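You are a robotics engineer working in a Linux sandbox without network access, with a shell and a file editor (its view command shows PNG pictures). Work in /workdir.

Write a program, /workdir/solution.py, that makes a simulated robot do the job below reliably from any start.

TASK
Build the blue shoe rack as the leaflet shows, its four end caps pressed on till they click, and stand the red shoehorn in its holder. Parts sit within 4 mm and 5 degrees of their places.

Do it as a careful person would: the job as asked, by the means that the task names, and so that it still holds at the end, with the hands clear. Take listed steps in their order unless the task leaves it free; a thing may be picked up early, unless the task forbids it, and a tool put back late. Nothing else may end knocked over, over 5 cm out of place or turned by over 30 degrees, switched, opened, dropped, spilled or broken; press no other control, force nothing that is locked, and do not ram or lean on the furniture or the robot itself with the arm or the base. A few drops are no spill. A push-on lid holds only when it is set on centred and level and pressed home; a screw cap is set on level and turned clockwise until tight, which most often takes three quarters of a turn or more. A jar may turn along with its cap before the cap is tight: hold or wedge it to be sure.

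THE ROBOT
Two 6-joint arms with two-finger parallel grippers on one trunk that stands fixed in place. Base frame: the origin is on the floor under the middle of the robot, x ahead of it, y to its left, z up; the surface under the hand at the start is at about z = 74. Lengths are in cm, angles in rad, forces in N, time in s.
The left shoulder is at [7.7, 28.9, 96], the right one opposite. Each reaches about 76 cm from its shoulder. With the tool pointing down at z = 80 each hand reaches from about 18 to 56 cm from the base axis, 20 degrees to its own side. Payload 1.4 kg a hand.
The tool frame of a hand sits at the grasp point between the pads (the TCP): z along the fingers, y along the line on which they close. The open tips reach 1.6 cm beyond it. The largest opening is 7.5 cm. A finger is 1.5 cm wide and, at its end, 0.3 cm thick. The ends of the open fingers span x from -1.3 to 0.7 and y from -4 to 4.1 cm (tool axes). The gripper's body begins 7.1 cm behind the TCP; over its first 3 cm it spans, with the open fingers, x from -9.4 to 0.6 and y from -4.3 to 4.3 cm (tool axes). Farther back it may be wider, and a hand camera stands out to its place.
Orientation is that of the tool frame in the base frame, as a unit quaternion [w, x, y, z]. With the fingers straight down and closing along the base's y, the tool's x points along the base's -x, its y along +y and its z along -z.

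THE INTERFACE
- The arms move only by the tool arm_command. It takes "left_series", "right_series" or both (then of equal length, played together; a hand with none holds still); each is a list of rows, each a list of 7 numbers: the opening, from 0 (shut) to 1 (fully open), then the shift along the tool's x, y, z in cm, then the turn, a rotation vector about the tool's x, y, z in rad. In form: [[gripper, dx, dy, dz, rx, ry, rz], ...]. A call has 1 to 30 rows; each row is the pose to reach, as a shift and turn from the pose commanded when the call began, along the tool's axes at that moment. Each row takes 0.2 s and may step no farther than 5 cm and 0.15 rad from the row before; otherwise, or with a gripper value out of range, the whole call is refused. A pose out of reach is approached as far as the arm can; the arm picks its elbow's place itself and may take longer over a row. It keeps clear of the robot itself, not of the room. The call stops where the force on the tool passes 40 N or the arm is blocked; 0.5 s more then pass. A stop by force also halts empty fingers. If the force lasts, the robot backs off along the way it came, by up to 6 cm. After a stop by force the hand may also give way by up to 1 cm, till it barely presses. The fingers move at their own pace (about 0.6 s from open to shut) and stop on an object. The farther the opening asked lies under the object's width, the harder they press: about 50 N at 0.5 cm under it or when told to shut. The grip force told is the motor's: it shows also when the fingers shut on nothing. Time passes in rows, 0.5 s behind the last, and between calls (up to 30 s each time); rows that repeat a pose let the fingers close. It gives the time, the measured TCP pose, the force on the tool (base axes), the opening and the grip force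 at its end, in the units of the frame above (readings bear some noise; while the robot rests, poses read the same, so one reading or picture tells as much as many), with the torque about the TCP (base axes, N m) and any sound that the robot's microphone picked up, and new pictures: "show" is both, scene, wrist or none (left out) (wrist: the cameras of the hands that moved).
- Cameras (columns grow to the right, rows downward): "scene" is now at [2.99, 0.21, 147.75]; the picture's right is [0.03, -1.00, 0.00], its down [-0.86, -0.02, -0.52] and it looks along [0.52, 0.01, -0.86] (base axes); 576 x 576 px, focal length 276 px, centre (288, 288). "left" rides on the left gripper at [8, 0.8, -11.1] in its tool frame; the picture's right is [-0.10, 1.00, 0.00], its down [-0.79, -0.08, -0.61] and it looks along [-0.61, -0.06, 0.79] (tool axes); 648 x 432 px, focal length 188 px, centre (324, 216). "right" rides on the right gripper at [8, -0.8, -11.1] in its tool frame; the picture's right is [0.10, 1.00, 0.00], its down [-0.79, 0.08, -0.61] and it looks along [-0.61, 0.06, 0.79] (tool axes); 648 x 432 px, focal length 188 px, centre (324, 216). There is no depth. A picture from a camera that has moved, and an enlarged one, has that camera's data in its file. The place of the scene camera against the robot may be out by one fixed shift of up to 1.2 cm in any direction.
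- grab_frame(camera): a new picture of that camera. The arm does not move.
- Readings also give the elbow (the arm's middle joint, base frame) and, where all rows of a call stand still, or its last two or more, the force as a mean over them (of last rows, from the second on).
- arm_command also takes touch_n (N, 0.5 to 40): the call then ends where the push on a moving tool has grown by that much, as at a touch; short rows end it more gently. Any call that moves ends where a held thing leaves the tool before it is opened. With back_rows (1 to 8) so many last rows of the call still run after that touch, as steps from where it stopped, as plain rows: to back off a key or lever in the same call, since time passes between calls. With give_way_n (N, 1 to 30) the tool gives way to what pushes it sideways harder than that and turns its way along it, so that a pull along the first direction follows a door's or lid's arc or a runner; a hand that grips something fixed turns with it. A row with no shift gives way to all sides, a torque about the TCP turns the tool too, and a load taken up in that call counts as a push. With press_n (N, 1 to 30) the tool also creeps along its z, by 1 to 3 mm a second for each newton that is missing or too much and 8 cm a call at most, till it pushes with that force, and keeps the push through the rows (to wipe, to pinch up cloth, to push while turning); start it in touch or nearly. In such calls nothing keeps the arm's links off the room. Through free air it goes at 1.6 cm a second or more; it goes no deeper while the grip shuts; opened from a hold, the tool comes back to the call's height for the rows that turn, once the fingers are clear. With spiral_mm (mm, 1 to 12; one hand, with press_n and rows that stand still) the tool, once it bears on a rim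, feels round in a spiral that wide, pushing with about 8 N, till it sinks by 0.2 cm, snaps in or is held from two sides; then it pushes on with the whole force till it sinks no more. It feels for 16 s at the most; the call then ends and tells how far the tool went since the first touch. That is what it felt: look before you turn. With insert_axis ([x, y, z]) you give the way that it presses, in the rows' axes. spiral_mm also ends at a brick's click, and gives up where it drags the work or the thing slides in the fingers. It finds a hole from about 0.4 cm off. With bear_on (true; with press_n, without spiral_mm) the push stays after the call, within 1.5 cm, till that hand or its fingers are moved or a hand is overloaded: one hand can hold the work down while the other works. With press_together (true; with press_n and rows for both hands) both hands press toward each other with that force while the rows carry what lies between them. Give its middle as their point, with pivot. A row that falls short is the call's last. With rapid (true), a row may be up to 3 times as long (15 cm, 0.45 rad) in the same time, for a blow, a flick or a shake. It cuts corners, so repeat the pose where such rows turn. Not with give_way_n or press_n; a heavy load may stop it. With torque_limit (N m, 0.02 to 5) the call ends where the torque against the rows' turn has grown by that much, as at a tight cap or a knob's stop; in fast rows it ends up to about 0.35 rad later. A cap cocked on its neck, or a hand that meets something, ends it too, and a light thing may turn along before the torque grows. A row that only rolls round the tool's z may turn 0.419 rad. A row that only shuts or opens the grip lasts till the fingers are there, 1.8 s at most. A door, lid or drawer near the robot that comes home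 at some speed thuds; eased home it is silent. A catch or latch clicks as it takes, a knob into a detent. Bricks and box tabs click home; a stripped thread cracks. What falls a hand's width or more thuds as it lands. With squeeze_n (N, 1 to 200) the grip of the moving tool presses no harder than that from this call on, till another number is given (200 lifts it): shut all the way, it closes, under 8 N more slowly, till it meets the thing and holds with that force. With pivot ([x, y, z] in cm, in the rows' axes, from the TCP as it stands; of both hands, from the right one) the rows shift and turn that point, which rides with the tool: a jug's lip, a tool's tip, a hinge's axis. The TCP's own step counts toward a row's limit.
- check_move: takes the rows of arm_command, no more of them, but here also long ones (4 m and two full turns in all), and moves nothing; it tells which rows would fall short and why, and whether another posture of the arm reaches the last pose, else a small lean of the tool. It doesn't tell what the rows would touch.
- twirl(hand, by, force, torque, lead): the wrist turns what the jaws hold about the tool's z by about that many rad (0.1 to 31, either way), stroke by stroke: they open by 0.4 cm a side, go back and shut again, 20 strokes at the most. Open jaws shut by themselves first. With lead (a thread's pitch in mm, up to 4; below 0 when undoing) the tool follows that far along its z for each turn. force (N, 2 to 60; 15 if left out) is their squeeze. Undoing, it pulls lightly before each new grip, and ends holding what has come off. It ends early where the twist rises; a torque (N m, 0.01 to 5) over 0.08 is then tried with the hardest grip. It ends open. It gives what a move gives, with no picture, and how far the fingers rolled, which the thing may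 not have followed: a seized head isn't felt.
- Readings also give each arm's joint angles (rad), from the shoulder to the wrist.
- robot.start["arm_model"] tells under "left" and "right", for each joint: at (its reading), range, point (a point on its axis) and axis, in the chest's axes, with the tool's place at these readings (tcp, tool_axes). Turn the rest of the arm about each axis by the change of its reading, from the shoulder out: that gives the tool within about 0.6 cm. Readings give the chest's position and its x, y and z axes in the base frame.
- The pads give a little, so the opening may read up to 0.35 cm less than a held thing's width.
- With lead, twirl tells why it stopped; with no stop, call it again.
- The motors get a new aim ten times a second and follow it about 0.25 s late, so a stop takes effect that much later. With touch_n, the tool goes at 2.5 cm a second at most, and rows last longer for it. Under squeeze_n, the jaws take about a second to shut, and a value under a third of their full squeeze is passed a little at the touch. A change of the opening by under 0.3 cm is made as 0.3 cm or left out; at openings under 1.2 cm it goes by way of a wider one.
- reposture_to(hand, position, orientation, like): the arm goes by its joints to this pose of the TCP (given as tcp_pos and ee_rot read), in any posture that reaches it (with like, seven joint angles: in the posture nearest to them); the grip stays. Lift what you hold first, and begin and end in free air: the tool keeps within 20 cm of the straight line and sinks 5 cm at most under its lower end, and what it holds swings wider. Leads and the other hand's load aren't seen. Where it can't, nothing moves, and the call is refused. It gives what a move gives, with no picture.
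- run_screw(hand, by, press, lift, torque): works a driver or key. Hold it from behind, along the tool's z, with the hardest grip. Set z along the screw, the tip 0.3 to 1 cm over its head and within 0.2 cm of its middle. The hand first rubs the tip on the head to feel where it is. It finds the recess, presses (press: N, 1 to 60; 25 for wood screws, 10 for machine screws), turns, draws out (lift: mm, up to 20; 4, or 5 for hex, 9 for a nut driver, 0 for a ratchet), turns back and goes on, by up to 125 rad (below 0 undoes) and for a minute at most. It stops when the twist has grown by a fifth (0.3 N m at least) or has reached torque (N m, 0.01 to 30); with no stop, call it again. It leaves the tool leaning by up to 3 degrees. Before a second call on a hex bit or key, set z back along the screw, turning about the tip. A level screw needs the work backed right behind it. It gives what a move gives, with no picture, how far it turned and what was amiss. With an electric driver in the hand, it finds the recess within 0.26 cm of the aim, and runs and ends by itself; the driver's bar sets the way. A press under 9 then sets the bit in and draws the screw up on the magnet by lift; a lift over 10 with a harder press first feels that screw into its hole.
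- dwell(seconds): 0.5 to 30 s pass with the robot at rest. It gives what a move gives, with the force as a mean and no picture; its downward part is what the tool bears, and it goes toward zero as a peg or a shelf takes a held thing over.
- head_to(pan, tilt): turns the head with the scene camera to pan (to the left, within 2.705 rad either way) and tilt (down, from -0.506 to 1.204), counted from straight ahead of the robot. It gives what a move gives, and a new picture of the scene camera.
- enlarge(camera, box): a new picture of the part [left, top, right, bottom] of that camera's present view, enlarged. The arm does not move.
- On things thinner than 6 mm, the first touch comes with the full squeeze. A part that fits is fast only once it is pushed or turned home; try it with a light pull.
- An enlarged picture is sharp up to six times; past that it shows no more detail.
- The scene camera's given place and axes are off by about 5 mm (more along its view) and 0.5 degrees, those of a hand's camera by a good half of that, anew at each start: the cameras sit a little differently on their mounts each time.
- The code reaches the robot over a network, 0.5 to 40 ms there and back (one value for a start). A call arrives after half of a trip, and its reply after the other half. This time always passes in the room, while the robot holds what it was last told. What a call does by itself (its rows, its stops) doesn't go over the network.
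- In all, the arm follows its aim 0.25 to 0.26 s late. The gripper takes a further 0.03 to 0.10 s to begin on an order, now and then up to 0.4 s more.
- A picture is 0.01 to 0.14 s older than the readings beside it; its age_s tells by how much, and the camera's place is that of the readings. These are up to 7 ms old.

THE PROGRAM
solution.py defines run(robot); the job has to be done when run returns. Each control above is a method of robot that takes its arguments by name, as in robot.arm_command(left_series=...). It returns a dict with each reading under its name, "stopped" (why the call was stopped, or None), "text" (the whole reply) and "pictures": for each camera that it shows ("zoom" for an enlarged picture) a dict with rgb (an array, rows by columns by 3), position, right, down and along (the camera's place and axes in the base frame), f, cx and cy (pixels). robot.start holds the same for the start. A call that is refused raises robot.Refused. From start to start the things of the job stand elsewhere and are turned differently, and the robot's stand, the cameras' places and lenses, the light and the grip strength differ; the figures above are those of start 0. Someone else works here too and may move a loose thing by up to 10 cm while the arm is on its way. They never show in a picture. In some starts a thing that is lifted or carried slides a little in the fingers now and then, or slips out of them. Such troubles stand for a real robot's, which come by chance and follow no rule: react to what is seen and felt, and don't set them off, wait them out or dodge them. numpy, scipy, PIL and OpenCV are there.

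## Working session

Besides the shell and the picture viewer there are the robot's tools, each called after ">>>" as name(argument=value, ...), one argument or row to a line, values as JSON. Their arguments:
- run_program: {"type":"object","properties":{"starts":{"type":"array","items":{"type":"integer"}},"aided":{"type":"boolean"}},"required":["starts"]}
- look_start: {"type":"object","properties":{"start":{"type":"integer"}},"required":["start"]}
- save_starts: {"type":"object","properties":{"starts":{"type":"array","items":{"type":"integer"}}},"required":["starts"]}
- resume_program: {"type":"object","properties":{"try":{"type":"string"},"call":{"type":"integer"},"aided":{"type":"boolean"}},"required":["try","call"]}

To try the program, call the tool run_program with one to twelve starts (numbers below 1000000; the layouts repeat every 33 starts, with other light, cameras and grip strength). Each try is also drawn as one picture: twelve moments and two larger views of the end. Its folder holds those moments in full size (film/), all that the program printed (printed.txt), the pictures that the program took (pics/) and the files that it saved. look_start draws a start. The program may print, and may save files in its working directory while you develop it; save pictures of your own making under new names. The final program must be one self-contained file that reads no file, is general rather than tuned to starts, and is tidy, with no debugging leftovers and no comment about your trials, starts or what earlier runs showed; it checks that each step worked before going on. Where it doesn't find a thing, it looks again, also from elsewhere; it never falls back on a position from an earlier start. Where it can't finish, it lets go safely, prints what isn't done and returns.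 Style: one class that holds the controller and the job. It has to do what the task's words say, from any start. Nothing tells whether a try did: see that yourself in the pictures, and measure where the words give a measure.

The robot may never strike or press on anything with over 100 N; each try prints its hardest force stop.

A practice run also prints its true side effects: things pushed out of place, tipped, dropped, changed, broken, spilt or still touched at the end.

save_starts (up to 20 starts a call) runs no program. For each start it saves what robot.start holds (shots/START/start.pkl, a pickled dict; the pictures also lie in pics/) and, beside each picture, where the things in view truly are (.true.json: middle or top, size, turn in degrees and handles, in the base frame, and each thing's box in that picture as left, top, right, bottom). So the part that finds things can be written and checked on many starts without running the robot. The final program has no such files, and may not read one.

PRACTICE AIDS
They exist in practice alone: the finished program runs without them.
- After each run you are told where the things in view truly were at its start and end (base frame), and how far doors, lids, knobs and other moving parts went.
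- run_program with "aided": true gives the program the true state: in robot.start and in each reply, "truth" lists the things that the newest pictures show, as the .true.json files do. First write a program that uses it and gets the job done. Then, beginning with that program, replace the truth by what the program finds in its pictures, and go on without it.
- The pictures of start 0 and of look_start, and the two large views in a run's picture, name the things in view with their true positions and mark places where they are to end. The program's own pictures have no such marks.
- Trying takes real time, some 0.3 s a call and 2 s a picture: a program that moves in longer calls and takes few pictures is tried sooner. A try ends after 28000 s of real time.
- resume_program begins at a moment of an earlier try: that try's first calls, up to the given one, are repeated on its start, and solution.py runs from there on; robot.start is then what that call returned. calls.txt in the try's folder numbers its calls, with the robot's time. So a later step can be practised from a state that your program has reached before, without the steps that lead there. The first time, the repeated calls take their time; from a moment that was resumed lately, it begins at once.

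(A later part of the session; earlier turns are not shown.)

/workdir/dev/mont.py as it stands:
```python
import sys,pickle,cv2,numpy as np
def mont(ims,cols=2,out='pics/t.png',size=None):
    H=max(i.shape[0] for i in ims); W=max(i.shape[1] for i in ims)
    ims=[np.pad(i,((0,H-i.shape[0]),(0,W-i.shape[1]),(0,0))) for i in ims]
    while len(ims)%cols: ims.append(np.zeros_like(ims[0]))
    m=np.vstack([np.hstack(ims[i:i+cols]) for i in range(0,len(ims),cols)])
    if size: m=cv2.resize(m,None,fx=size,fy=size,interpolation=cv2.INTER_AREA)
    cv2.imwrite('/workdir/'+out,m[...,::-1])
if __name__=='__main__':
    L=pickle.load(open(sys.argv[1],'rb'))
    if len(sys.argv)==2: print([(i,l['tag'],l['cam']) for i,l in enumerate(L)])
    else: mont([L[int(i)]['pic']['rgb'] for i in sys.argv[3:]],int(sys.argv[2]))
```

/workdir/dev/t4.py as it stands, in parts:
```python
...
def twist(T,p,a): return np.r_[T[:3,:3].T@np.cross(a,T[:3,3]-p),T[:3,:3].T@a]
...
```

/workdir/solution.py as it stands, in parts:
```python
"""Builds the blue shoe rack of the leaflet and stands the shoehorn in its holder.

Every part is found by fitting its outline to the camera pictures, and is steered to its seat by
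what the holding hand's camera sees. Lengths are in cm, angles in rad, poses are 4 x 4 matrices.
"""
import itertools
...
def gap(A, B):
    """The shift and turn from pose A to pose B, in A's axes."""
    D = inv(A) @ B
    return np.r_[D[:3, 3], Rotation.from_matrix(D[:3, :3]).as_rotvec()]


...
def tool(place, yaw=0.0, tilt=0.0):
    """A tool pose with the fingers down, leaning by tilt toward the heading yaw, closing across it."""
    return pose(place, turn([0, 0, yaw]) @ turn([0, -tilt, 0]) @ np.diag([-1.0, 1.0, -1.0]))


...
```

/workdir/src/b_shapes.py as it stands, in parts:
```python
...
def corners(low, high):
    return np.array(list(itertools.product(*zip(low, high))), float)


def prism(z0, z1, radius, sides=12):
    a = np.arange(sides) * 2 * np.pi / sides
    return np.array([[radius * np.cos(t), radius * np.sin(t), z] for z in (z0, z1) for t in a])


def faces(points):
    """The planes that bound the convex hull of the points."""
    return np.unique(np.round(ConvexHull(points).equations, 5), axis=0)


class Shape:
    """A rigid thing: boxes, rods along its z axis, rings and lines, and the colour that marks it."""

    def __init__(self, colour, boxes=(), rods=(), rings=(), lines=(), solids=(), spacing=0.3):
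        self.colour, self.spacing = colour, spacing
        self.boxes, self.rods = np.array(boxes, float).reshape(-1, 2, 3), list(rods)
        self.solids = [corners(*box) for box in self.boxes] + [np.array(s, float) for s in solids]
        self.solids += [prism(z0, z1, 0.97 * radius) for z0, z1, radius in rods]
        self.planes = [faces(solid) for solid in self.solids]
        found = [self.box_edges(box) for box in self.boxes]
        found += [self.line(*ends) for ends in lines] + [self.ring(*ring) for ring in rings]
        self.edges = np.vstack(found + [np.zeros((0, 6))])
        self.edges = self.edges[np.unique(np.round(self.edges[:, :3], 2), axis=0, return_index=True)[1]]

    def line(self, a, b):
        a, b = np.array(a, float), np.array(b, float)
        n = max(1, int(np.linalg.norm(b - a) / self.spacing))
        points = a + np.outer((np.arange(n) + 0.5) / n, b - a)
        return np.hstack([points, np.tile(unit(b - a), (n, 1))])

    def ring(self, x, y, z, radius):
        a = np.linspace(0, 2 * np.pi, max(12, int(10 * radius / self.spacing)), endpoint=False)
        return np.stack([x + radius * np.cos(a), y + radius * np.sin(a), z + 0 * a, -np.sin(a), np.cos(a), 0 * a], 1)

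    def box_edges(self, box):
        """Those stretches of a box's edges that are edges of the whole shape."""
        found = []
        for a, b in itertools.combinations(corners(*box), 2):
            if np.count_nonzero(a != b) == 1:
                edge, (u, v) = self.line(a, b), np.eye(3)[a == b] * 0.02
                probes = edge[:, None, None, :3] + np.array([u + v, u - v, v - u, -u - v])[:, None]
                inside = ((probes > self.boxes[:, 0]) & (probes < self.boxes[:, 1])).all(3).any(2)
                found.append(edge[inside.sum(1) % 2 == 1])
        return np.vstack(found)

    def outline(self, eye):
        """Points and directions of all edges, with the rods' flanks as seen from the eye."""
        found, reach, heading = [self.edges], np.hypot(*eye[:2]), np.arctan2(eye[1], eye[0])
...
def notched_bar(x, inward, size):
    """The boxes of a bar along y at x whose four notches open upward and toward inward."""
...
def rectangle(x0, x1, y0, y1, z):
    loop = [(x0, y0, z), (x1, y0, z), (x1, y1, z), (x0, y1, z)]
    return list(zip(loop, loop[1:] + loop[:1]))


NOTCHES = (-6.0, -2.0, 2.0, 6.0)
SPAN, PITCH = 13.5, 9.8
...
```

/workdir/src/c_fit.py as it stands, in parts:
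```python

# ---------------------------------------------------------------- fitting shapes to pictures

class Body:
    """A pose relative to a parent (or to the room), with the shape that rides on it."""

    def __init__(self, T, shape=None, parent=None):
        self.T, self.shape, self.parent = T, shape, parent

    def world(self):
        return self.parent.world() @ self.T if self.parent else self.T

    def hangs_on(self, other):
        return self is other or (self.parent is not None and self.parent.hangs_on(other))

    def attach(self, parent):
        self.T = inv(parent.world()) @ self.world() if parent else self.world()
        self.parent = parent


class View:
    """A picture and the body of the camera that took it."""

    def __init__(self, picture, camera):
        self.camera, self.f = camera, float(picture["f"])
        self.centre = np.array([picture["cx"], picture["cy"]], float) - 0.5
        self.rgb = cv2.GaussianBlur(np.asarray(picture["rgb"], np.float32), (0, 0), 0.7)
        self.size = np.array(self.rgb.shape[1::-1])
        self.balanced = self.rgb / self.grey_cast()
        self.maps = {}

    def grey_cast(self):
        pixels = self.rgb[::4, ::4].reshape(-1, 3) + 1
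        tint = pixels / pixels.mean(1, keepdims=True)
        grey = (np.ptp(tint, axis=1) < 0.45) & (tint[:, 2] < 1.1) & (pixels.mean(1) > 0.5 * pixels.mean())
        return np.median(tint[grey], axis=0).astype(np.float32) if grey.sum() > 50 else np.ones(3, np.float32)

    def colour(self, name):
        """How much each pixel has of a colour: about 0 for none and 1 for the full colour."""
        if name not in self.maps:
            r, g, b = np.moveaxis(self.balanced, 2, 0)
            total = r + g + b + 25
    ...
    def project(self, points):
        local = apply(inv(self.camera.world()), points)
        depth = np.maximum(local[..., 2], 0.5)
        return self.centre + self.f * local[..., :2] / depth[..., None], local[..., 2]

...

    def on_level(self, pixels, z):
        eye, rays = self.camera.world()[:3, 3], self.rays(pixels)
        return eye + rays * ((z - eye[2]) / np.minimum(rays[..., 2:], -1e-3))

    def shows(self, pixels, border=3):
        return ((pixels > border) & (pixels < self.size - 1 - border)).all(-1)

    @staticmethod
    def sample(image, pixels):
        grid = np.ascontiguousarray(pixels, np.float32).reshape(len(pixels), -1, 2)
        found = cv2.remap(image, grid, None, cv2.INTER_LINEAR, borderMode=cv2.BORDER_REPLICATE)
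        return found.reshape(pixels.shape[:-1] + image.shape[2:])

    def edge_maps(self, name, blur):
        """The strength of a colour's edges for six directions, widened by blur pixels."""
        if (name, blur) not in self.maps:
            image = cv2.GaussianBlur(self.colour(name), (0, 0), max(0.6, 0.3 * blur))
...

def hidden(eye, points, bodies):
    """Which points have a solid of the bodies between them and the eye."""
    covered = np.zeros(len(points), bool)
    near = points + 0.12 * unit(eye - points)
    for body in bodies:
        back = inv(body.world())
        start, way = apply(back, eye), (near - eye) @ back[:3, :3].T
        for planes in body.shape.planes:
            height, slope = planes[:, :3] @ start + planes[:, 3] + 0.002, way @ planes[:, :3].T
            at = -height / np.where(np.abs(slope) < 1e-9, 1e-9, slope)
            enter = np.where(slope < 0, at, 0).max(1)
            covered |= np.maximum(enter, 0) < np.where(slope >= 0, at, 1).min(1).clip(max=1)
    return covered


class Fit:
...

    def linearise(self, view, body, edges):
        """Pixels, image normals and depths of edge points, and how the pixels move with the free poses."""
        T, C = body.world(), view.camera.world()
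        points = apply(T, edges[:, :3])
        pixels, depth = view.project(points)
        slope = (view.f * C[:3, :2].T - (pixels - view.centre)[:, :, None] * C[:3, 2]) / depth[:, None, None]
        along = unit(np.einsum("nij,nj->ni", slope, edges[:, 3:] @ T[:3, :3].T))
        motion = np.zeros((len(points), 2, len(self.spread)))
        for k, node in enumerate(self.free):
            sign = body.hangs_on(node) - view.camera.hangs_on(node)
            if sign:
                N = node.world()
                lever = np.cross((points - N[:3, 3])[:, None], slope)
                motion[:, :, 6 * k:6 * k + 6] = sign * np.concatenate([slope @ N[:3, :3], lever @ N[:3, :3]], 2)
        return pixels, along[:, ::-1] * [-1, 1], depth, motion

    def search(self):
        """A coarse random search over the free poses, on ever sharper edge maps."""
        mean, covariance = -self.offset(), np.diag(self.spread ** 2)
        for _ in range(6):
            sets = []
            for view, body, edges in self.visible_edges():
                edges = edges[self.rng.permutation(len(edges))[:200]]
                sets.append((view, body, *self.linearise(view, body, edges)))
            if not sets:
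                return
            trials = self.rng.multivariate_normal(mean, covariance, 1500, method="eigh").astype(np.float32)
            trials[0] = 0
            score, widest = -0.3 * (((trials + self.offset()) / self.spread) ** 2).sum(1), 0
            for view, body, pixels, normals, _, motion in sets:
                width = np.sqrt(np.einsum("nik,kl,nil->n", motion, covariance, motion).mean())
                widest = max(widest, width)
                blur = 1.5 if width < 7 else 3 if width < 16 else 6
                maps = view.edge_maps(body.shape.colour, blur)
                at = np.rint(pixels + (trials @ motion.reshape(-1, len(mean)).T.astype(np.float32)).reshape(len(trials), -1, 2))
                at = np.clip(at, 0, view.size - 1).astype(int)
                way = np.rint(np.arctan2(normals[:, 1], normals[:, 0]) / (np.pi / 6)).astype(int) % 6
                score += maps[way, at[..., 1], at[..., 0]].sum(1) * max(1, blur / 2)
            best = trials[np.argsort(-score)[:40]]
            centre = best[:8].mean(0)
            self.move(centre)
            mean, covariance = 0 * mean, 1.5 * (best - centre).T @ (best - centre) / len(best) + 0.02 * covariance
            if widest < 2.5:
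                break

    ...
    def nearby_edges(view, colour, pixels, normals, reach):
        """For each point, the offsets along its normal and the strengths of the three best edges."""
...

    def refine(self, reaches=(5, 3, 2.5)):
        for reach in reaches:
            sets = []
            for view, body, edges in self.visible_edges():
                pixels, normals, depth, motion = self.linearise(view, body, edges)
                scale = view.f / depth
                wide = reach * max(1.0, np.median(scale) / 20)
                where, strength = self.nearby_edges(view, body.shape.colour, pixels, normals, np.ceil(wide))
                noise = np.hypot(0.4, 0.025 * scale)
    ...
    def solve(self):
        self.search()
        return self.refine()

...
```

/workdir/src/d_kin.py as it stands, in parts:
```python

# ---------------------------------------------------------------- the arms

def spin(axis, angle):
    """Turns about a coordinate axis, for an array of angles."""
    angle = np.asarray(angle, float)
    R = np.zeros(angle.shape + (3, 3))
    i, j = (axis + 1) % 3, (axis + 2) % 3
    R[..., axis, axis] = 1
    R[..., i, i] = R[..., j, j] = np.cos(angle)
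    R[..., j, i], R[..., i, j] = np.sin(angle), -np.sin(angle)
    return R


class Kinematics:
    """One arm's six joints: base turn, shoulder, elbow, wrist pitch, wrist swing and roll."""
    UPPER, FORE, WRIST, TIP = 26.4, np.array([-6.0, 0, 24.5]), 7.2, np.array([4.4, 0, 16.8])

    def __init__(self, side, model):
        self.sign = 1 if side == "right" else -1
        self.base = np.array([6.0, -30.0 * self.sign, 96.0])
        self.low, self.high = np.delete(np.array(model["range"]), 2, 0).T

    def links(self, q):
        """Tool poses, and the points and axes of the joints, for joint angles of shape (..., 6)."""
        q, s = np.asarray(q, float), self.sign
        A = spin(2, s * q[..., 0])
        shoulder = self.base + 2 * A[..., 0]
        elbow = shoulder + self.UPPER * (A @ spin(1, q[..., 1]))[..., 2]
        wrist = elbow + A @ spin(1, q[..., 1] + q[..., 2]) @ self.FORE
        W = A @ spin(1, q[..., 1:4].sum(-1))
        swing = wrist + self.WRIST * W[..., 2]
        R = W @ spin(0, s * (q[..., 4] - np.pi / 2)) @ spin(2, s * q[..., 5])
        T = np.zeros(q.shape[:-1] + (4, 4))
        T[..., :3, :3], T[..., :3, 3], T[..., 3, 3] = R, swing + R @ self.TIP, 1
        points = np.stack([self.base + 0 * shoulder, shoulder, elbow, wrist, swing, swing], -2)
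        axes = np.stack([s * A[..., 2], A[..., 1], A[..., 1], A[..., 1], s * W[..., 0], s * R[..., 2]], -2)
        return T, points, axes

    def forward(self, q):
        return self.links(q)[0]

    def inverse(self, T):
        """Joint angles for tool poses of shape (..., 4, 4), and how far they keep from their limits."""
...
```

View /workdir/pics/t.png

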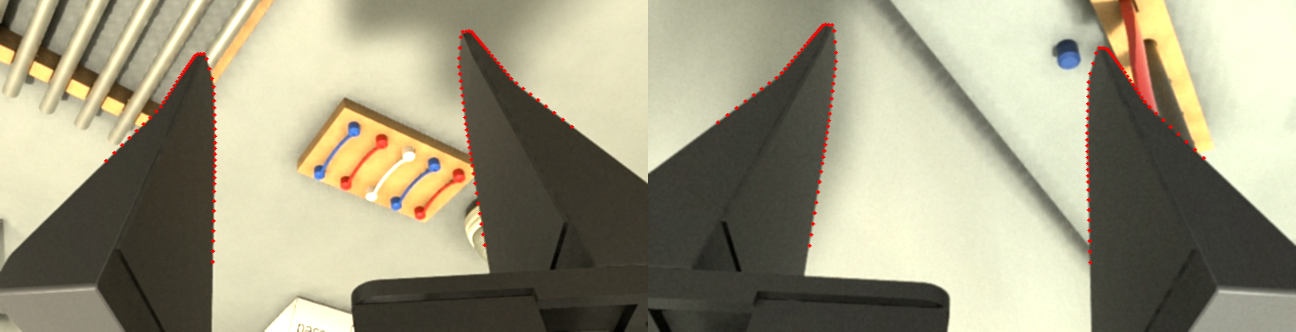

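```bash
cd /workdir && python3 dev/t4.py | grep -A1 " flex" ; mkdir -p old && cp -r src old/src0 && cp dev/vis.py dev/dims.py old/
cat > src/a_geom.py <<'E'
"""Builds the blue shoe rack of the leaflet and stands the shoehorn in its holder.

Every part is found by fitting its outline to the camera pictures, and is steered to its seat by
what the cameras see. Lengths are in cm, angles in rad, poses are 4 x 4 matrices.
"""
import itertools
from collections import namedtuple

import cv2
import numpy as np
from scipy import ndimage
from scipy.linalg import block_diag
from scipy.sparse import csgraph, csr_matrix
from scipy.spatial import ConvexHull
from scipy.spatial.transform import Rotation

TABLE = 74.0
UP = np.array([0.0, 0.0, 1.0])


# ---------------------------------------------------------------- poses

def turn(vector):
    return Rotation.from_rotvec(vector).as_matrix()


def spin(axis, angle):
    """Turns about a coordinate axis, for an array of angles."""
    angle = np.asarray(angle, float)
    R = np.zeros(angle.shape + (3, 3))
    i, j = (axis + 1) % 3, (axis + 2) % 3
    R[..., axis, axis] = 1
    R[..., i, i] = R[..., j, j] = np.cos(angle)
    R[..., j, i], R[..., i, j] = np.sin(angle), -np.sin(angle)
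    return R


def pose(place=(0, 0, 0), axes=np.eye(3)):
    place = np.asarray(place, float)
    T = np.zeros(np.broadcast_shapes(place.shape[:-1], axes.shape[:-2]) + (4, 4))
    T[..., :3, :3], T[..., :3, 3], T[..., 3, 3] = axes, place, 1
    return T


def turned(axis, angle):
    return pose(axes=spin(axis, angle))


def flat(x, y, z, yaw=0.0):
    return pose(np.stack(np.broadcast_arrays(x, y, z), -1), spin(2, yaw))


def inv(T):
    return np.linalg.inv(T)


def apply(T, points):
    """Points in the frame of pose T (or of each of many poses), taken to the frame that T is in."""
    points = np.asarray(points, float)
    return points @ np.swapaxes(T[..., :3, :3], -1, -2) + (T[:3, 3] if T.ndim == 2 else T[..., None, :3, 3])


def step(twist):
    return pose(twist[..., :3], turn(twist[..., 3:]))


def gap(A, B):
    """The shift and turn from pose A to pose B, in A's axes."""
    D = inv(A) @ B
    return np.concatenate([D[..., :3, 3], Rotation.from_matrix(D[..., :3, :3]).as_rotvec()], -1)


def adjoint(T):
    """Takes small shifts and turns of the frame T to the frame that T is in."""
    R = T[:3, :3]
    return np.block([[R, np.cross(T[:3, 3], R.T).T], [np.zeros((3, 3)), R]])


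def shifted(T, by):
    return pose(T[..., :3, 3] + by, T[..., :3, :3])


def raised(T, by):
    return shifted(T, np.multiply.outer(by, UP))


def yaw_of(T):
    return np.arctan2(T[..., 1, 0], T[..., 0, 0])


def wrap(angle):
    return (angle + np.pi) % (2 * np.pi) - np.pi


def size(v):
    return np.linalg.norm(v, axis=-1)


def unit(v):
    return np.asarray(v, float) / np.maximum(size(v), 1e-9)[..., None]


def tool(place, yaw=0.0, tilt=0.0):
    """A tool pose with the fingers down, leaning by tilt toward the heading yaw, closing across it."""
    return pose(place, spin(2, yaw) @ spin(1, -np.asarray(tilt)) @ np.diag([-1.0, 1.0, -1.0]))


def degrees(first, last, by):
    return np.radians(np.arange(first, last + by / 2, by))
E
python3 - <<'E'
s=open('/workdir/src/b_shapes.py').read()
head=s[:s.index('class Shape')]
body=s[s.index('    def line(self'):s.index('NOTCHES = (')]
new=head+'''class Shape:
    """A rigid thing: its colour, the edges that pictures show of it, and the blocks that it fills.

    boxes, rods (along z) and solids hide what is behind them; boxes, rods, rings and lines give edges.
    """

    def __init__(self, colour, blocks=(), boxes=(), rods=(), rings=(), lines=(), solids=(), spacing=0.3):
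        self.colour, self.spacing, self.rods = colour, spacing, list(rods)
        self.blocks, self.boxes = (np.array(b, float).reshape(-1, 2, 3) for b in (blocks, boxes))
        self.solids = [corners(*box) for box in self.boxes] + [np.array(s, float) for s in solids]
        self.solids += [prism(z0, z1, 0.97 * radius) for z0, z1, radius in rods]
        self.planes = [faces(solid) for solid in self.solids]
        self.hull = np.vstack(self.solids)
        self.middle = (self.hull.min(0) + self.hull.max(0)) / 2
        self.radius = size(self.hull - self.middle).max()
        found = [self.box_edges(box) for box in self.boxes]
        found += [self.line(*ends) for ends in lines] + [self.ring(*ring) for ring in rings]
        self.edges = np.vstack(found + [np.zeros((0, 6))])
        self.edges = self.edges[np.unique(np.round(self.edges[:, :3], 2), axis=0, return_index=True)[1]]
        self.balls = np.vstack([self.balls_in(*block) for block in self.blocks] + [np.zeros((0, 4))])

    @staticmethod
    def balls_in(low, high):
        """Balls (x, y, z, radius) that fill a block."""
        radius = (high - low).min() / 2
        rows = [np.linspace(a + radius, b - radius, int(np.ceil((b - a - 2 * radius) / max(radius, 1.2) - 1e-6)) + 1)
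                for a, b in zip(low, high)]
        return np.array([(*centre, radius) for centre in itertools.product(*rows)])

'''+body+'''def column(z0, z1, radius):
    return [(-radius, -radius, z0), (radius, radius, z1)]


def chain(points):
    return list(zip(points, points[1:]))


def comb(x):
    """The boxes of one of the two combs in which the rails come."""
    ends = [-12.56] + [y + side * 0.775 for y in TRAY_SLOTS for side in (-1, 1)] + [12.56]
    teeth = [[(x - 0.775, a, 1.35), (x + 0.775, b, 2.08)] for a, b in zip(ends[::2], ends[1::2])]
    return teeth + [[(x - 0.775, -12.56, 0), (x + 0.775, 12.56, 1.35)]]


def horn_shape():
    """A square stem that flares into a thin blade, hollow toward +x."""
    rim = [(0, 0.88, -0.39, 0.39), (4.93, 0.88, -0.39, 0.39), (8.0, 1.35, 0.05, 0.5), (11.08, 1.78, 0.35, 0.6),
           (13.66, 1.8, 0.36, 0.61), (14.6, 1.47, 0.16, 0.41), (14.98, 0.68, -0.17, 0.08)]
    rails = [[(row[face], side * row[1], row[0]) for row in rim] for face in (2, 3) for side in (-1, 1)]
    lines = [line for rail in rails for line in chain(rail)] + rectangle(-0.39, 0.39, -0.88, 0.88, 0)
    lines += [(rails[k][-1], rails[k + 1][-1]) for k in (0, 2)]
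    solids = [[rail[k] for rail in rails for k in (n, n + 1)] for n in range(len(rim) - 1)]
    return Shape("red", [[(-0.39, -0.88, 0), (0.39, 0.88, 7)], [(-0.35, -1.8, 7), (0.55, 1.8, 15)]],
                 lines=lines, solids=solids)


def finger_shape(side):
    slices = [(1.65, -0.6, 0.28), (0.3, -1.8, 0.45), (-0.9, -3.0, 0.85), (-5, -9.3, 2.9), (-6.3, -9.3, 2.9)]
    solids = [[(x, side * y, z) for z, back, thick in part for x in (0.7, back) for y in (0, thick)]
              for part in (slices[:3], slices[2:])]
    outline = [(0.99, 1.29, -3.3), (0.61, 0.745, -0.9), (0.78, 0.4, 0.3), (0.65, 0.277, 1.6), (0.65, 0, 1.6),
               (-0.43, 0, 1.6), (-1.62, 0, 0.3), (-2.39, 0, -0.9), (-3.6, 0, -2.8)]
    return Shape("grey", solids=solids, lines=chain([(x, side * y, z) for x, y, z in outline]), spacing=0.12)


NOTCHES = (-6.0, -2.0, 2.0, 6.0)
SPAN, PITCH, SLOT = 13.5, 9.8, (15.75, -4.0)
FOOT_TOP, FRAME_TOP, NOTCH_DEPTH, FLOOR = 3.44, 2.59, 1.28, 0.6
POST_LENGTH, SHOULDER, RAIL_HALF, RAIL_RADIUS, CAP_HEIGHT = 19.1, 14.97, 13.35, 0.65, 2.08
TRAY_SLOTS = (np.arange(8) - 3.5) * 3.1
STAND_SLOTS = (np.arange(5) - 2) * 4.7
HOLES = [(x, y) for x in (-SPAN, SPAN) for y in (-PITCH, PITCH)]

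CROSSBARS = [[(1.28 - SPAN, y - 1.06, 0), (SPAN - 1.28, y + 1.06, 1.0)] for y in (-PITCH, PITCH)]
HOLDER = [(SPAN + 1.28, -5.57, 0), (16.66, -2.43, FOOT_TOP - 0.03)]
FOOT = Shape("blue", [[(x - 1.28, -11.16, 0), (x + 1.28, 11.16, FOOT_TOP)] for x in (-SPAN, SPAN)] + CROSSBARS + [HOLDER],
             boxes=notched_bar(SPAN, -1, (1.28, 11.16, FOOT_TOP)) + notched_bar(-SPAN, 1, (1.28, 11.16, FOOT_TOP))
             + CROSSBARS + [HOLDER], rings=[(x, y, FOOT_TOP, 0.83) for x, y in HOLES],
             lines=rectangle(SLOT[0] - 0.46, SLOT[0] + 0.46, SLOT[1] - 0.96, SLOT[1] + 0.96, FOOT_TOP))
FRAME = Shape("blue", [(-1.295, -11.2, 0), (1.295, 11.2, FRAME_TOP)], boxes=notched_bar(0, -1, (1.295, 11.2, FRAME_TOP)),
              rings=[(0, y, z, 0.645) for y in (-PITCH, PITCH) for z in (0, FRAME_TOP)])
RAIL = Shape("grey", column(-RAIL_HALF, RAIL_HALF, RAIL_RADIUS), rods=[(-RAIL_HALF, RAIL_HALF, RAIL_RADIUS)],
             rings=[(0, 0, z, RAIL_RADIUS) for z in (-RAIL_HALF, RAIL_HALF)])
POST = Shape("grey", [column(0, SHOULDER, 0.78), column(SHOULDER, POST_LENGTH, 0.61)],
             rods=[(0, SHOULDER, 0.78), (SHOULDER, POST_LENGTH - 0.25, 0.61)],
             rings=[(0, 0, 0, 0.78), (0, 0, SHOULDER, 0.78), (0, 0, POST_LENGTH, 0.38)])
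CAP = Shape("blue", column(0, CAP_HEIGHT, 1.0), rods=[(0, 1.76, 1.0)], spacing=0.15,
            rings=[(0, 0, 0, 1.0), (0, 0, 1.76, 1.0), (0, 0, CAP_HEIGHT, 0.695)],
            solids=[np.vstack([prism(0, 1.76, 0.97), prism(0, CAP_HEIGHT, 0.67)])])
HORN = horn_shape()
TRAY_BARS = [[(-8.725, a, 0), (8.725, b, 0.85)] for a, b in ((-12.56, -11.18), (11.18, 12.56))]
TRAY = Shape("wood", [[(x - 0.775, -12.56, 0), (x + 0.775, 12.56, 2.08)] for x in (-9.5, 9.5)] + TRAY_BARS,
             boxes=comb(-9.5) + comb(9.5) + TRAY_BARS)
STAND_BOX = [(-11.4, -2.4, 0), (11.4, 2.4, 2.97)]
STAND = Shape("wood", STAND_BOX, boxes=STAND_BOX)
HAND = Shape("grey", solids=[corners((-9.4, -4.4, -8.4), (0.8, 4.4, -6.0)), prism(-18, -8, 3.0) - [4.4, 0, 0]])
FINGERS = [finger_shape(side) for side in (-1, 1)]
'''
open('/workdir/src/b_shapes.py','w').write(new)

s=open('/workdir/src/c_fit.py').read()
view=s[s.index('class View'):s.index('def hidden')]
lin=s[s.index('    def linearise'):s.index('    def search')].replace('len(self.spread)','len(self.spread)')
near=s[s.index('    @staticmethod\n    def nearby_edges'):s.index('    def refine')]
new='''

# ---------------------------------------------------------------- fitting shapes to pictures

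class Body:
    """A pose relative to a parent (or to the room), with the shape that rides on it."""

    def __init__(self, T, shape=None, parent=None):
        self.T, self.shape, self.parent, self.slots = T, shape, parent, None

    def world(self):
        return self.parent.world() @ self.T if self.parent else self.T

    def middle(self):
        return apply(self.world(), self.shape.middle)

    def lineage(self):
        return [self] + (self.parent.lineage() if self.parent else [])

    def put(self, T, parent=None):
        """Sets the pose in the room, and what the body moves with from now on."""
        self.T, self.parent = inv(parent.world()) @ T if parent else T, parent

    def basis(self):
        """How the pose moves with the body's estimated numbers."""
        return np.eye(6)

    def nudge(self, by):
        self.T = self.T @ step(by)


class Belief:
    """The joint covariance of all that is estimated: the poses of things and cameras, and the arms' errors."""

    def __init__(self):
        self.P, self.bodies = np.zeros((0, 0)), []

    def add(self, body, spread=(0,) * 6):
        body.slots = len(self.P) + np.arange(len(spread))
        self.P = block_diag(self.P, np.diag(np.square(spread)))
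        self.bodies.append(body)
        return body

    def fade(self, slots, kept):
        self.P[slots] *= kept
        self.P[:, slots] *= kept

    def doubt(self, body, spread, frame=None, afresh=False):
        """Adds doubt of three shifts and three turns, in the axes of frame or else level about the body's middle."""
        slots = body.slots[-6:]
        if afresh:
            self.fade(slots, 0)
        A = adjoint(inv(body.world()) @ (pose(body.middle()) if frame is None else frame)) * spread
        self.P[np.ix_(slots, slots)] += A @ A.T

    def basis(self, bodies):
        G = np.zeros((6 * len(bodies), len(self.P)))
        for k, body in enumerate(bodies):
            G[6 * k:6 * k + 6, body.slots] = body.basis()
        return G

    def update(self, G, spread, offset, information):
        gain = self.P @ G.T
        change = gain @ np.linalg.solve(spread, offset)
        self.P -= gain @ np.linalg.solve(np.eye(len(G)) + information @ spread, information) @ gain.T
        self.P = (self.P + self.P.T) / 2
        for body in self.bodies:
            body.nudge(change[body.slots])


'''+view.rstrip()+'''

    def silhouette(self, bodies, border=0):
        """The pixels that the bodies cover, and those within a border of cm round them."""
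        mask = np.zeros(self.rgb.shape[:2], np.uint8)
        for body in bodies:
            for solid in body.shape.solids:
                pixels, depth = self.project(apply(body.world(), solid))
                if depth.min() > 1:
                    outline = cv2.convexHull(np.rint(pixels).astype(np.int32))
                    cv2.fillConvexPoly(mask, outline, 1)
                    cv2.polylines(mask, [outline], True, 1, max(1, int(2 * border * self.f / depth.mean())))
        return mask > 0


def hidden(eye, points, bodies, balls):
    """Which points have one of the balls, or a solid of the bodies, between them and the eye."""
    rays, far = unit(points - eye), size(points - eye)

    def behind(centres, radii):
        along = np.clip(rays @ (centres - eye).T, 0, far[:, None])
        return (size(centres - eye) ** 2 - 2 * along * (rays @ (centres - eye).T) + along ** 2 < radii ** 2).any(1)

    covered = behind(balls[:, :3], balls[:, 3])
    for body in bodies:
        near = np.flatnonzero(behind(body.middle()[None], body.shape.radius) & ~covered)
        back = inv(body.world())
        start, way = apply(back, eye), (rays[near] * (far[near, None] - 0.12)) @ back[:3, :3].T
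        for planes in body.shape.planes if len(near) else ():
            height, slope = planes[:, :3] @ start + planes[:, 3] + 0.002, way @ planes[:, :3].T
            at = -height / np.where(np.abs(slope) < 1e-9, 1e-9, slope)
            covered[near] |= np.where(slope < 0, at, 0).max(1) < np.where(slope >= 0, at, 1).min(1).clip(max=1)
    return covered


class Fit:
    """Moves bodies and cameras, within their doubt, until the targets' edges lie on edges in the pictures."""
    MODEL_ERROR = np.array([0.008, 0.008, 0.008, 0.0004, 0.0004, 0.0004])
    rng = np.random.default_rng(0)

    def __init__(self, belief, views, targets):
        self.belief, self.views, self.targets = belief, views, targets
        nodes = [node for body in targets + [view.camera for view in views] for node in body.lineage()]
        self.free = [node for node in dict.fromkeys(nodes) if node.slots is not None]
        self.prior = [body.T for body in self.free]
        self.basis = belief.basis(self.free)
        self.spread = self.basis @ belief.P @ self.basis.T + np.diag(np.tile(self.MODEL_ERROR ** 2, len(self.free)))
        self.stiffness, self.information = np.linalg.inv(self.spread), 0 * self.spread
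        self.matched = self.seen = 0

    def offset(self):
        return np.concatenate([gap(T, body.T) for T, body in zip(self.prior, self.free)])

    def move(self, by):
        for k, body in enumerate(self.free):
            body.T = body.T @ step(by[6 * k:6 * k + 6])

    def undo(self):
        for T, body in zip(self.prior, self.free):
            body.T = T

    def accept(self):
        offset = self.offset()
        self.undo()
        self.belief.update(self.basis, self.spread, offset, self.information)

    def share(self):
        """The share of the visible edge points that lie on an edge in the pictures."""
        return self.matched / max(self.seen, 12)

    def visible_edges(self):
        for view in self.views:
            eye = view.camera.world()[:3, 3]
            for body in self.targets:
                T = body.world()
                edges = body.shape.outline(apply(inv(T), eye))
                pixels, depth = view.project(apply(T, edges[:, :3]))
                edges = edges[view.shows(pixels) & (depth > 2)]
                points = apply(T, edges[:, :3])
                across = size(np.cross(unit(points - eye), edges[:, 3:] @ T[:3, :3].T))
                solids = dict.fromkeys(view.solids + [body]) if view.solids else ()
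                edges = edges[~hidden(eye, points, solids, view.balls) & (across > 0.2)]
                if len(edges):
                    yield view, body, edges

'''+lin.replace("body.hangs_on(node) - view.camera.hangs_on(node)","(node in body.lineage()) - (node in view.camera.lineage())")+'''    def search(self):
        """A coarse random search over the free poses, on ever sharper edge maps."""
        mean, covariance = -self.offset(), self.spread
        for _ in range(6):
            sets = []
            for view, body, edges in self.visible_edges():
                pixels, normals, _, motion = self.linearise(view, body, edges[self.rng.permutation(len(edges))[:200]])
                width = np.sqrt(((motion @ covariance) * motion).sum((1, 2)).mean())
                sets.append((view, body, pixels, normals, motion, width))
            if all(width < 2 for *_, width in sets):
                break
            trials = self.rng.multivariate_normal(mean, covariance, 1500, method="eigh").astype(np.float32)
            trials[0] = 0
            away = trials + self.offset()
            score = -0.3 * ((away @ self.stiffness) * away).sum(1)
            for view, body, pixels, normals, motion, width in sets:
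                blur = 1.5 if width < 7 else 3 if width < 16 else 6
                moves = trials @ motion.reshape(-1, len(mean)).T.astype(np.float32)
                at = np.clip(np.rint(pixels + moves.reshape(len(trials), -1, 2)), 0, view.size - 1).astype(int)
                way = np.rint(np.arctan2(normals[:, 1], normals[:, 0]) / (np.pi / 6)).astype(int) % 6
                score += view.edge_maps(body.shape.colour, blur)[way, at[..., 1], at[..., 0]].sum(1) * max(1, blur / 2)
            best = trials[np.argsort(-score)[:40]]
            centre = best[:8].mean(0)
            self.move(centre)
            mean, covariance = 0 * mean, 1.5 * (best - centre).T @ (best - centre) / len(best) + 0.02 * covariance
        return self

'''+near+'''    def refine(self):
        for reach in (5, 3, 2.5):
            sets = []
            for view, body, edges in self.visible_edges():
                pixels, normals, depth, motion = self.linearise(view, body, edges)
                scale = view.f / depth
                wide = reach * max(1.0, np.median(scale) / 20)
                where, strength = self.nearby_edges(view, body.shape.colour, pixels, normals, np.ceil(wide))
                noise = np.hypot(0.4, 0.025 * scale)
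                sets.append((np.einsum("ni,nik->nk", normals, motion), where, strength, noise, wide + 0 * noise))
            if not sets:
                self.matched = self.seen = 0
                break
            J, where, strength, noise, wide = (np.concatenate(column) for column in zip(*sets))
            trust = np.clip((strength - 0.015) / 0.05, 0, 1) * np.sqrt(strength / (strength[:, :1] + 1e-9))
            pull, by = self.stiffness @ self.offset(), np.zeros(len(self.spread))
            for share in (0.5, 0.35, 0.25, 0.15, 0, 0):
                miss = where - (J @ by)[:, None]
                weights = trust / (1 + (miss / np.maximum(1.5 * noise, share * wide)[:, None]) ** 2) ** 2
                pick = weights.argmax(1)[:, None]
                weight = 0.25 * weights.max(1) / noise ** 2
                self.information = J.T @ (J * weight[:, None])
                wanted = J.T @ (weight * np.take_along_axis(where, pick, 1)[:, 0])
                by = np.linalg.solve(self.information + self.stiffness, wanted - pull)
            self.move(by)
            good = ((np.abs(where - (J @ by)[:, None]) < 2.2 * noise[:, None]) & (strength > 0.025)).any(1)
            self.matched, self.seen = int(good.sum()), len(good)
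        return self
'''
new=new.replace('''    """A picture and the body of the camera that took it."""

    def __init__(self, picture, camera):
        self.camera, self.f = camera, float(picture["f"])''','''    """A picture, the body of the camera that took it, and the bodies and balls that may block its sight."""

    def __init__(self, picture, camera, solids=(), balls=np.zeros((0, 4))):
        self.camera, self.solids, self.balls, self.f = camera, list(solids), balls, float(picture["f"])''')
open('/workdir/src/c_fit.py','w').write(new)

s=open('/workdir/src/d_kin.py').read()
kin=s[s.index('    def links(self'):]
kin=kin.replace('''        T = np.zeros(q.shape[:-1] + (4, 4))
        T[..., :3, :3], T[..., :3, 3], T[..., 3, 3] = R, swing + R @ self.TIP, 1
''','').replace('return T, points, axes','return pose(swing + R @ self.TIP, R), points, axes')
new='''

# ---------------------------------------------------------------- the arms

class Arm(Body):
    """One arm: its kinematics, the errors of its readings as learnt so far, and the true pose T of its tool.

    The joints are base turn, shoulder, elbow, wrist pitch, wrist swing and roll. The errors are a shift and turn
    of the base, joint offsets, the joints' sag under weight, a shift and turn of the tool, and a passing rest.
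    """
    UPPER, FORE, WRIST, TIP = 26.4, np.array([-6.0, 0, 24.5]), 7.2, np.array([4.4, 0, 16.8])
    BASE, JOINTS, SAG, TOOL, REST = (slice(k, k + 6) for k in range(0, 30, 6))
    SPREAD = np.array([[0.3, 0.3, 0.3, 0.008, 0.008, 0.008], [0.035] * 6, [0, 0.003, 0.003, 0.008, 0.008, 0.008],
                       [0.25, 0.25, 0.25, 0.015, 0.015, 0.015], [0.1, 0.1, 0.1, 0.003, 0.003, 0.003]]).ravel()
    STRIDE = np.array([45.0, 45, 40, 26, 22, 12])

    def __init__(self, side, model):
        super().__init__(np.eye(4), HAND)
        self.side, self.sign = side, 1 if side == "right" else -1
        self.base = np.array([6.0, -30.0 * self.sign, 96.0])
        self.low, self.high = np.delete(np.array(model["range"]), 2, 0).T
        self.errors = np.zeros(30)
        self.errors[self.SAG] = 0, 0, 0, 0.014, 0.014, 0.014
        self.fingers = [Body(np.eye(4), shape, self) for shape in FINGERS]
        self.camera = Body(np.eye(4), parent=self)
        self.read, self.width, self.opening, self.force, self.held = np.eye(4), 0.0, 7.5, np.zeros(3), None

'''+kin+'''
    def weight_torques(self, q):
        T, points, axes = self.links(q)
        hand = T[..., :3, 3] + T[..., :3, :3] @ [-4.4, 0, -10]
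        shoulder, elbow, wrist, swing = np.moveaxis(points[..., 1:5, :], -2, 0)
        masses = [(1.5, (shoulder + elbow) / 2, 2), (1.0, (elbow + wrist) / 2, 3), (0.45, wrist, 4), (0.4, swing, 5),
                  (0.7, hand, 6)]
        return sum((axes * np.cross(place[..., None, :] - points, -0.098 * mass * UP)).sum(-1) * (np.arange(6) < joints)
                   for mass, place, joints in masses)

    def joint_errors(self, q):
        return self.errors[self.JOINTS] + self.errors[self.SAG] * self.weight_torques(q)

    def end_errors(self):
        return (pose(self.base) @ step(self.errors[self.BASE]) @ pose(-self.base),
                step(self.errors[self.TOOL]) @ step(self.errors[self.REST]))

    def true_pose(self, read):
        q, (before, after) = self.inverse(read)[0], self.end_errors()
        return before @ self.forward(q + self.joint_errors(q)) @ inv(self.forward(q)) @ read @ after

    def read_pose(self, T):
        """What the readings show when the tool truly is at the poses T."""
        before, after = self.end_errors()
        q = self.inverse(inv(before) @ T @ inv(after))[0]
        return self.forward(q - self.joint_errors(q - self.joint_errors(q)))

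    def basis(self):
        q = self.inverse(self.read)[0]
        T, points, axes = self.links(q)
        joints = np.hstack([np.cross(axes, T[:3, 3] - points) @ T[:3, :3], axes @ T[:3, :3]]).T
        return np.hstack([adjoint(inv(T) @ pose(self.base)), joints, joints * self.weight_torques(q), np.eye(6), np.eye(6)])

    def nudge(self, by):
        wanted = self.T @ step(self.basis() @ by)
        self.errors += by
        self.errors[self.REST] += gap(self.true_pose(self.read), wanted)
        self.T = self.true_pose(self.read)

    def take_readings(self, reply, belief):
        w, *xyz = reply[self.side + "_ee_rot"]
        read = pose(reply[self.side + "_tcp_pos"], Rotation.from_quat([*xyz, w]).as_matrix())
        moved = gap(self.read, read)
        way = size(moved[:3]) / 40 + size(moved[3:]) / 1.5
        if way > 0.002:
            kept, slots = np.exp(-way), self.slots[self.REST]
            self.errors[self.REST] *= kept
            belief.fade(slots, kept)
            belief.P[slots, slots] += (1 - kept ** 2) * self.SPREAD[self.REST] ** 2 + (0.15 * self.SPREAD[self.REST]) ** 2
        self.read, self.T = read, self.true_pose(read)
        self.width, self.force = reply[self.side + "_gripper_width"], np.array(reply[self.side + "_contact_force"])
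        for side, finger in zip((-1, 1), self.fingers):
            finger.T = pose((0, side * self.width / 2, 0))

    def joints(self):
        return self.inverse(self.T)[0]

    @staticmethod
    def finger_balls(opening):
        """Balls (x, y, z, radius) in the tool's frame that fill the fingers."""
        slices = [(1.5, -0.6, 0.3), (0.9, -1.2, 0.38), (0.3, -1.8, 0.48), (-0.5, -2.7, 0.72), (-1.5, -3.9, 1.1),
                  (-2.7, -5.7, 1.7), (-4.0, -7.7, 2.3), (-5.3, -9.3, 2.9)]
        return np.array([(x, side * (opening + thick) / 2, z, thick / 2) for z, back, thick in slices for side in (-1, 1)
                         for x in np.linspace(0.7 - thick / 2, back + thick / 2, 3 if z > 0.5 else 5)])

    def body_balls(self, q):
        """The centres, for joint angles of shape (n, 6), and the radii of balls that fill the hand and the arm."""
        T, points, axes = self.links(q)
        hand = np.array([(x, y, -7.3, 1.9) for x in (-0.7, -4.3, -7.9) for y in (-3, 0, 3)]
                        + [(-4.4, 0, -11, 3.1), (-4.4, 0, -14.5, 3.1), (8.3, -0.8 * self.sign, -11.4, 1.5)]
                        + [(x, 0, -11.6, 1.1) for x in (0, 2, 4, 6)])
        shoulder, elbow, wrist, swing = np.moveaxis(points[:, 1:5], 1, 0)
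        links = [swing, swing - 4.2 * self.sign * axes[:, 4], wrist] + [wrist + k / 5 * (elbow - wrist) for k in range(1, 6)]
        links += [elbow + k / 4 * (shoulder - elbow) for k in (1, 2)]
        return np.concatenate([apply(T, hand[:, :3]), np.stack(links, 1)], 1), np.r_[hand[:, 3], 4.2, 3.8, [5.0] * 8]

    def balls(self):
        """Balls (x, y, z, radius) in the room that fill the arm as it stands."""
        (centres, radii), fingers = self.body_balls(self.joints()[None]), self.finger_balls(self.width)
        return np.vstack([np.c_[centres[0], radii], np.c_[apply(self.T, fingers[:, :3]), fingers[:, 3]]])
'''
open('/workdir/src/d_kin.py','w').write(new)
E
cat > dev/vis.py <<'E'
import sys,pickle,glob,time,json; sys.path.insert(0,'/workdir/dev')
from mont import mont
exec(compile(''.join(open(f).read() for f in sorted(glob.glob('/workdir/src/[a-z]_*.py'))),'all.py','exec'))
open('/workdir/all.py','w').write(''.join(open(f).read() for f in sorted(glob.glob('/workdir/src/[a-z]_*.py'))))
np.set_printoptions(precision=3, suppress=True, linewidth=170)
def camT(p): return pose(p['position'],Rotation.from_matrix(np.stack([p['right'],p['down'],p['along']],1)).as_matrix())
def handT(r,h):
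    q=r[h+'_ee_rot']; return pose(r[h+'_tcp_pos'],Rotation.from_quat([*q[1:],q[0]]).as_matrix())
def draw(view,targets,k=1,gain=1.4):
    im=np.clip(view.rgb*gain,0,255).astype(np.uint8); im=cv2.resize(im,None,fx=k,fy=k,interpolation=cv2.INTER_CUBIC)
    F=Fit.__new__(Fit); F.views,F.targets=[view],targets
    for v,b,e in F.visible_edges():
        px=view.project(apply(b.world(),e[:,:3]))[0]
        for u in (px+.5)*k-.5: cv2.circle(im,(int(u[0]*16),int(u[1]*16)),10,(255,255,0),-1,cv2.LINE_AA,4)
    return im
def deg(g): return np.r_[g[:3],np.degrees(g[3:])]
E
python3 -c "
import sys; sys.path.insert(0,'dev')
from vis import *
print(len(FOOT.balls),len(FRAME.balls),len(RAIL.balls),len(POST.balls),len(HORN.balls),len(CAP.balls))
st=pickle.load(open('shots/0/start.pkl','rb')); B=Belief(); a=B.add(Arm('right',st['arm_model']['right']),Arm.SPREAD); a.take_readings(st,B); print(deg(gap(a.read,a.T)), deg(gap(a.read,a.read_pose(a.T))))
by=np.random.randn(30)*Arm.SPREAD; a.nudge(by); print(deg(a.errors[a.REST]-by[a.REST]),deg(gap(a.read,a.read_pose(a.T))),a.balls().shape)
"
```

```text
   flex [0.074 0.081 0.075 0.146 0.154 0.149] [ 0.06  0.06  0.86  0.77 -0.  ]
       tool [ 0.199  0.2    0.767 -0.269  0.124 -0.211] off [-0.116 -1.073  0.157  0.738  0.822 -0.293]
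--
   flex [0.134 0.12  0.064 0.181 0.149 0.151] [-0.01  0.45 -0.2   1.28  0.  ]
       tool [-0.112  0.032  0.029 -0.336 -0.04  -2.06 ] off [-0.665  2.838 -4.682  4.109  0.285 -1.979]
--
   flex [0.07  0.09  0.071 0.186 0.129 0.111] [-0.01  0.01  0.6   0.63  0.  ]
       tool [-0.26   0.255  0.338 -0.12  -0.027 -0.405] off [ 0.321  0.983  0.115 -0.316  1.256 -0.238]
--
   flex [0.057 0.073 0.054 0.162 0.109 0.129] [ 0.02 -0.16  0.9   1.38 -0.  ]
       tool [-0.098  0.096 -0.095  0.066  0.136  1.463] off [-0.501  0.786  0.596  1.934  1.26   1.704]
161 17 23 17 42 2
[ 0.003 -0.003 -0.001  0.009  0.007  0.   ] [ 0. -0. -0.  0.  0.  0.]
[ 0.009  0.005 -0.016  0.025  0.138  0.055] [ 0.    -0.     0.     0.001  0.001  0.   ] (98, 4)
```

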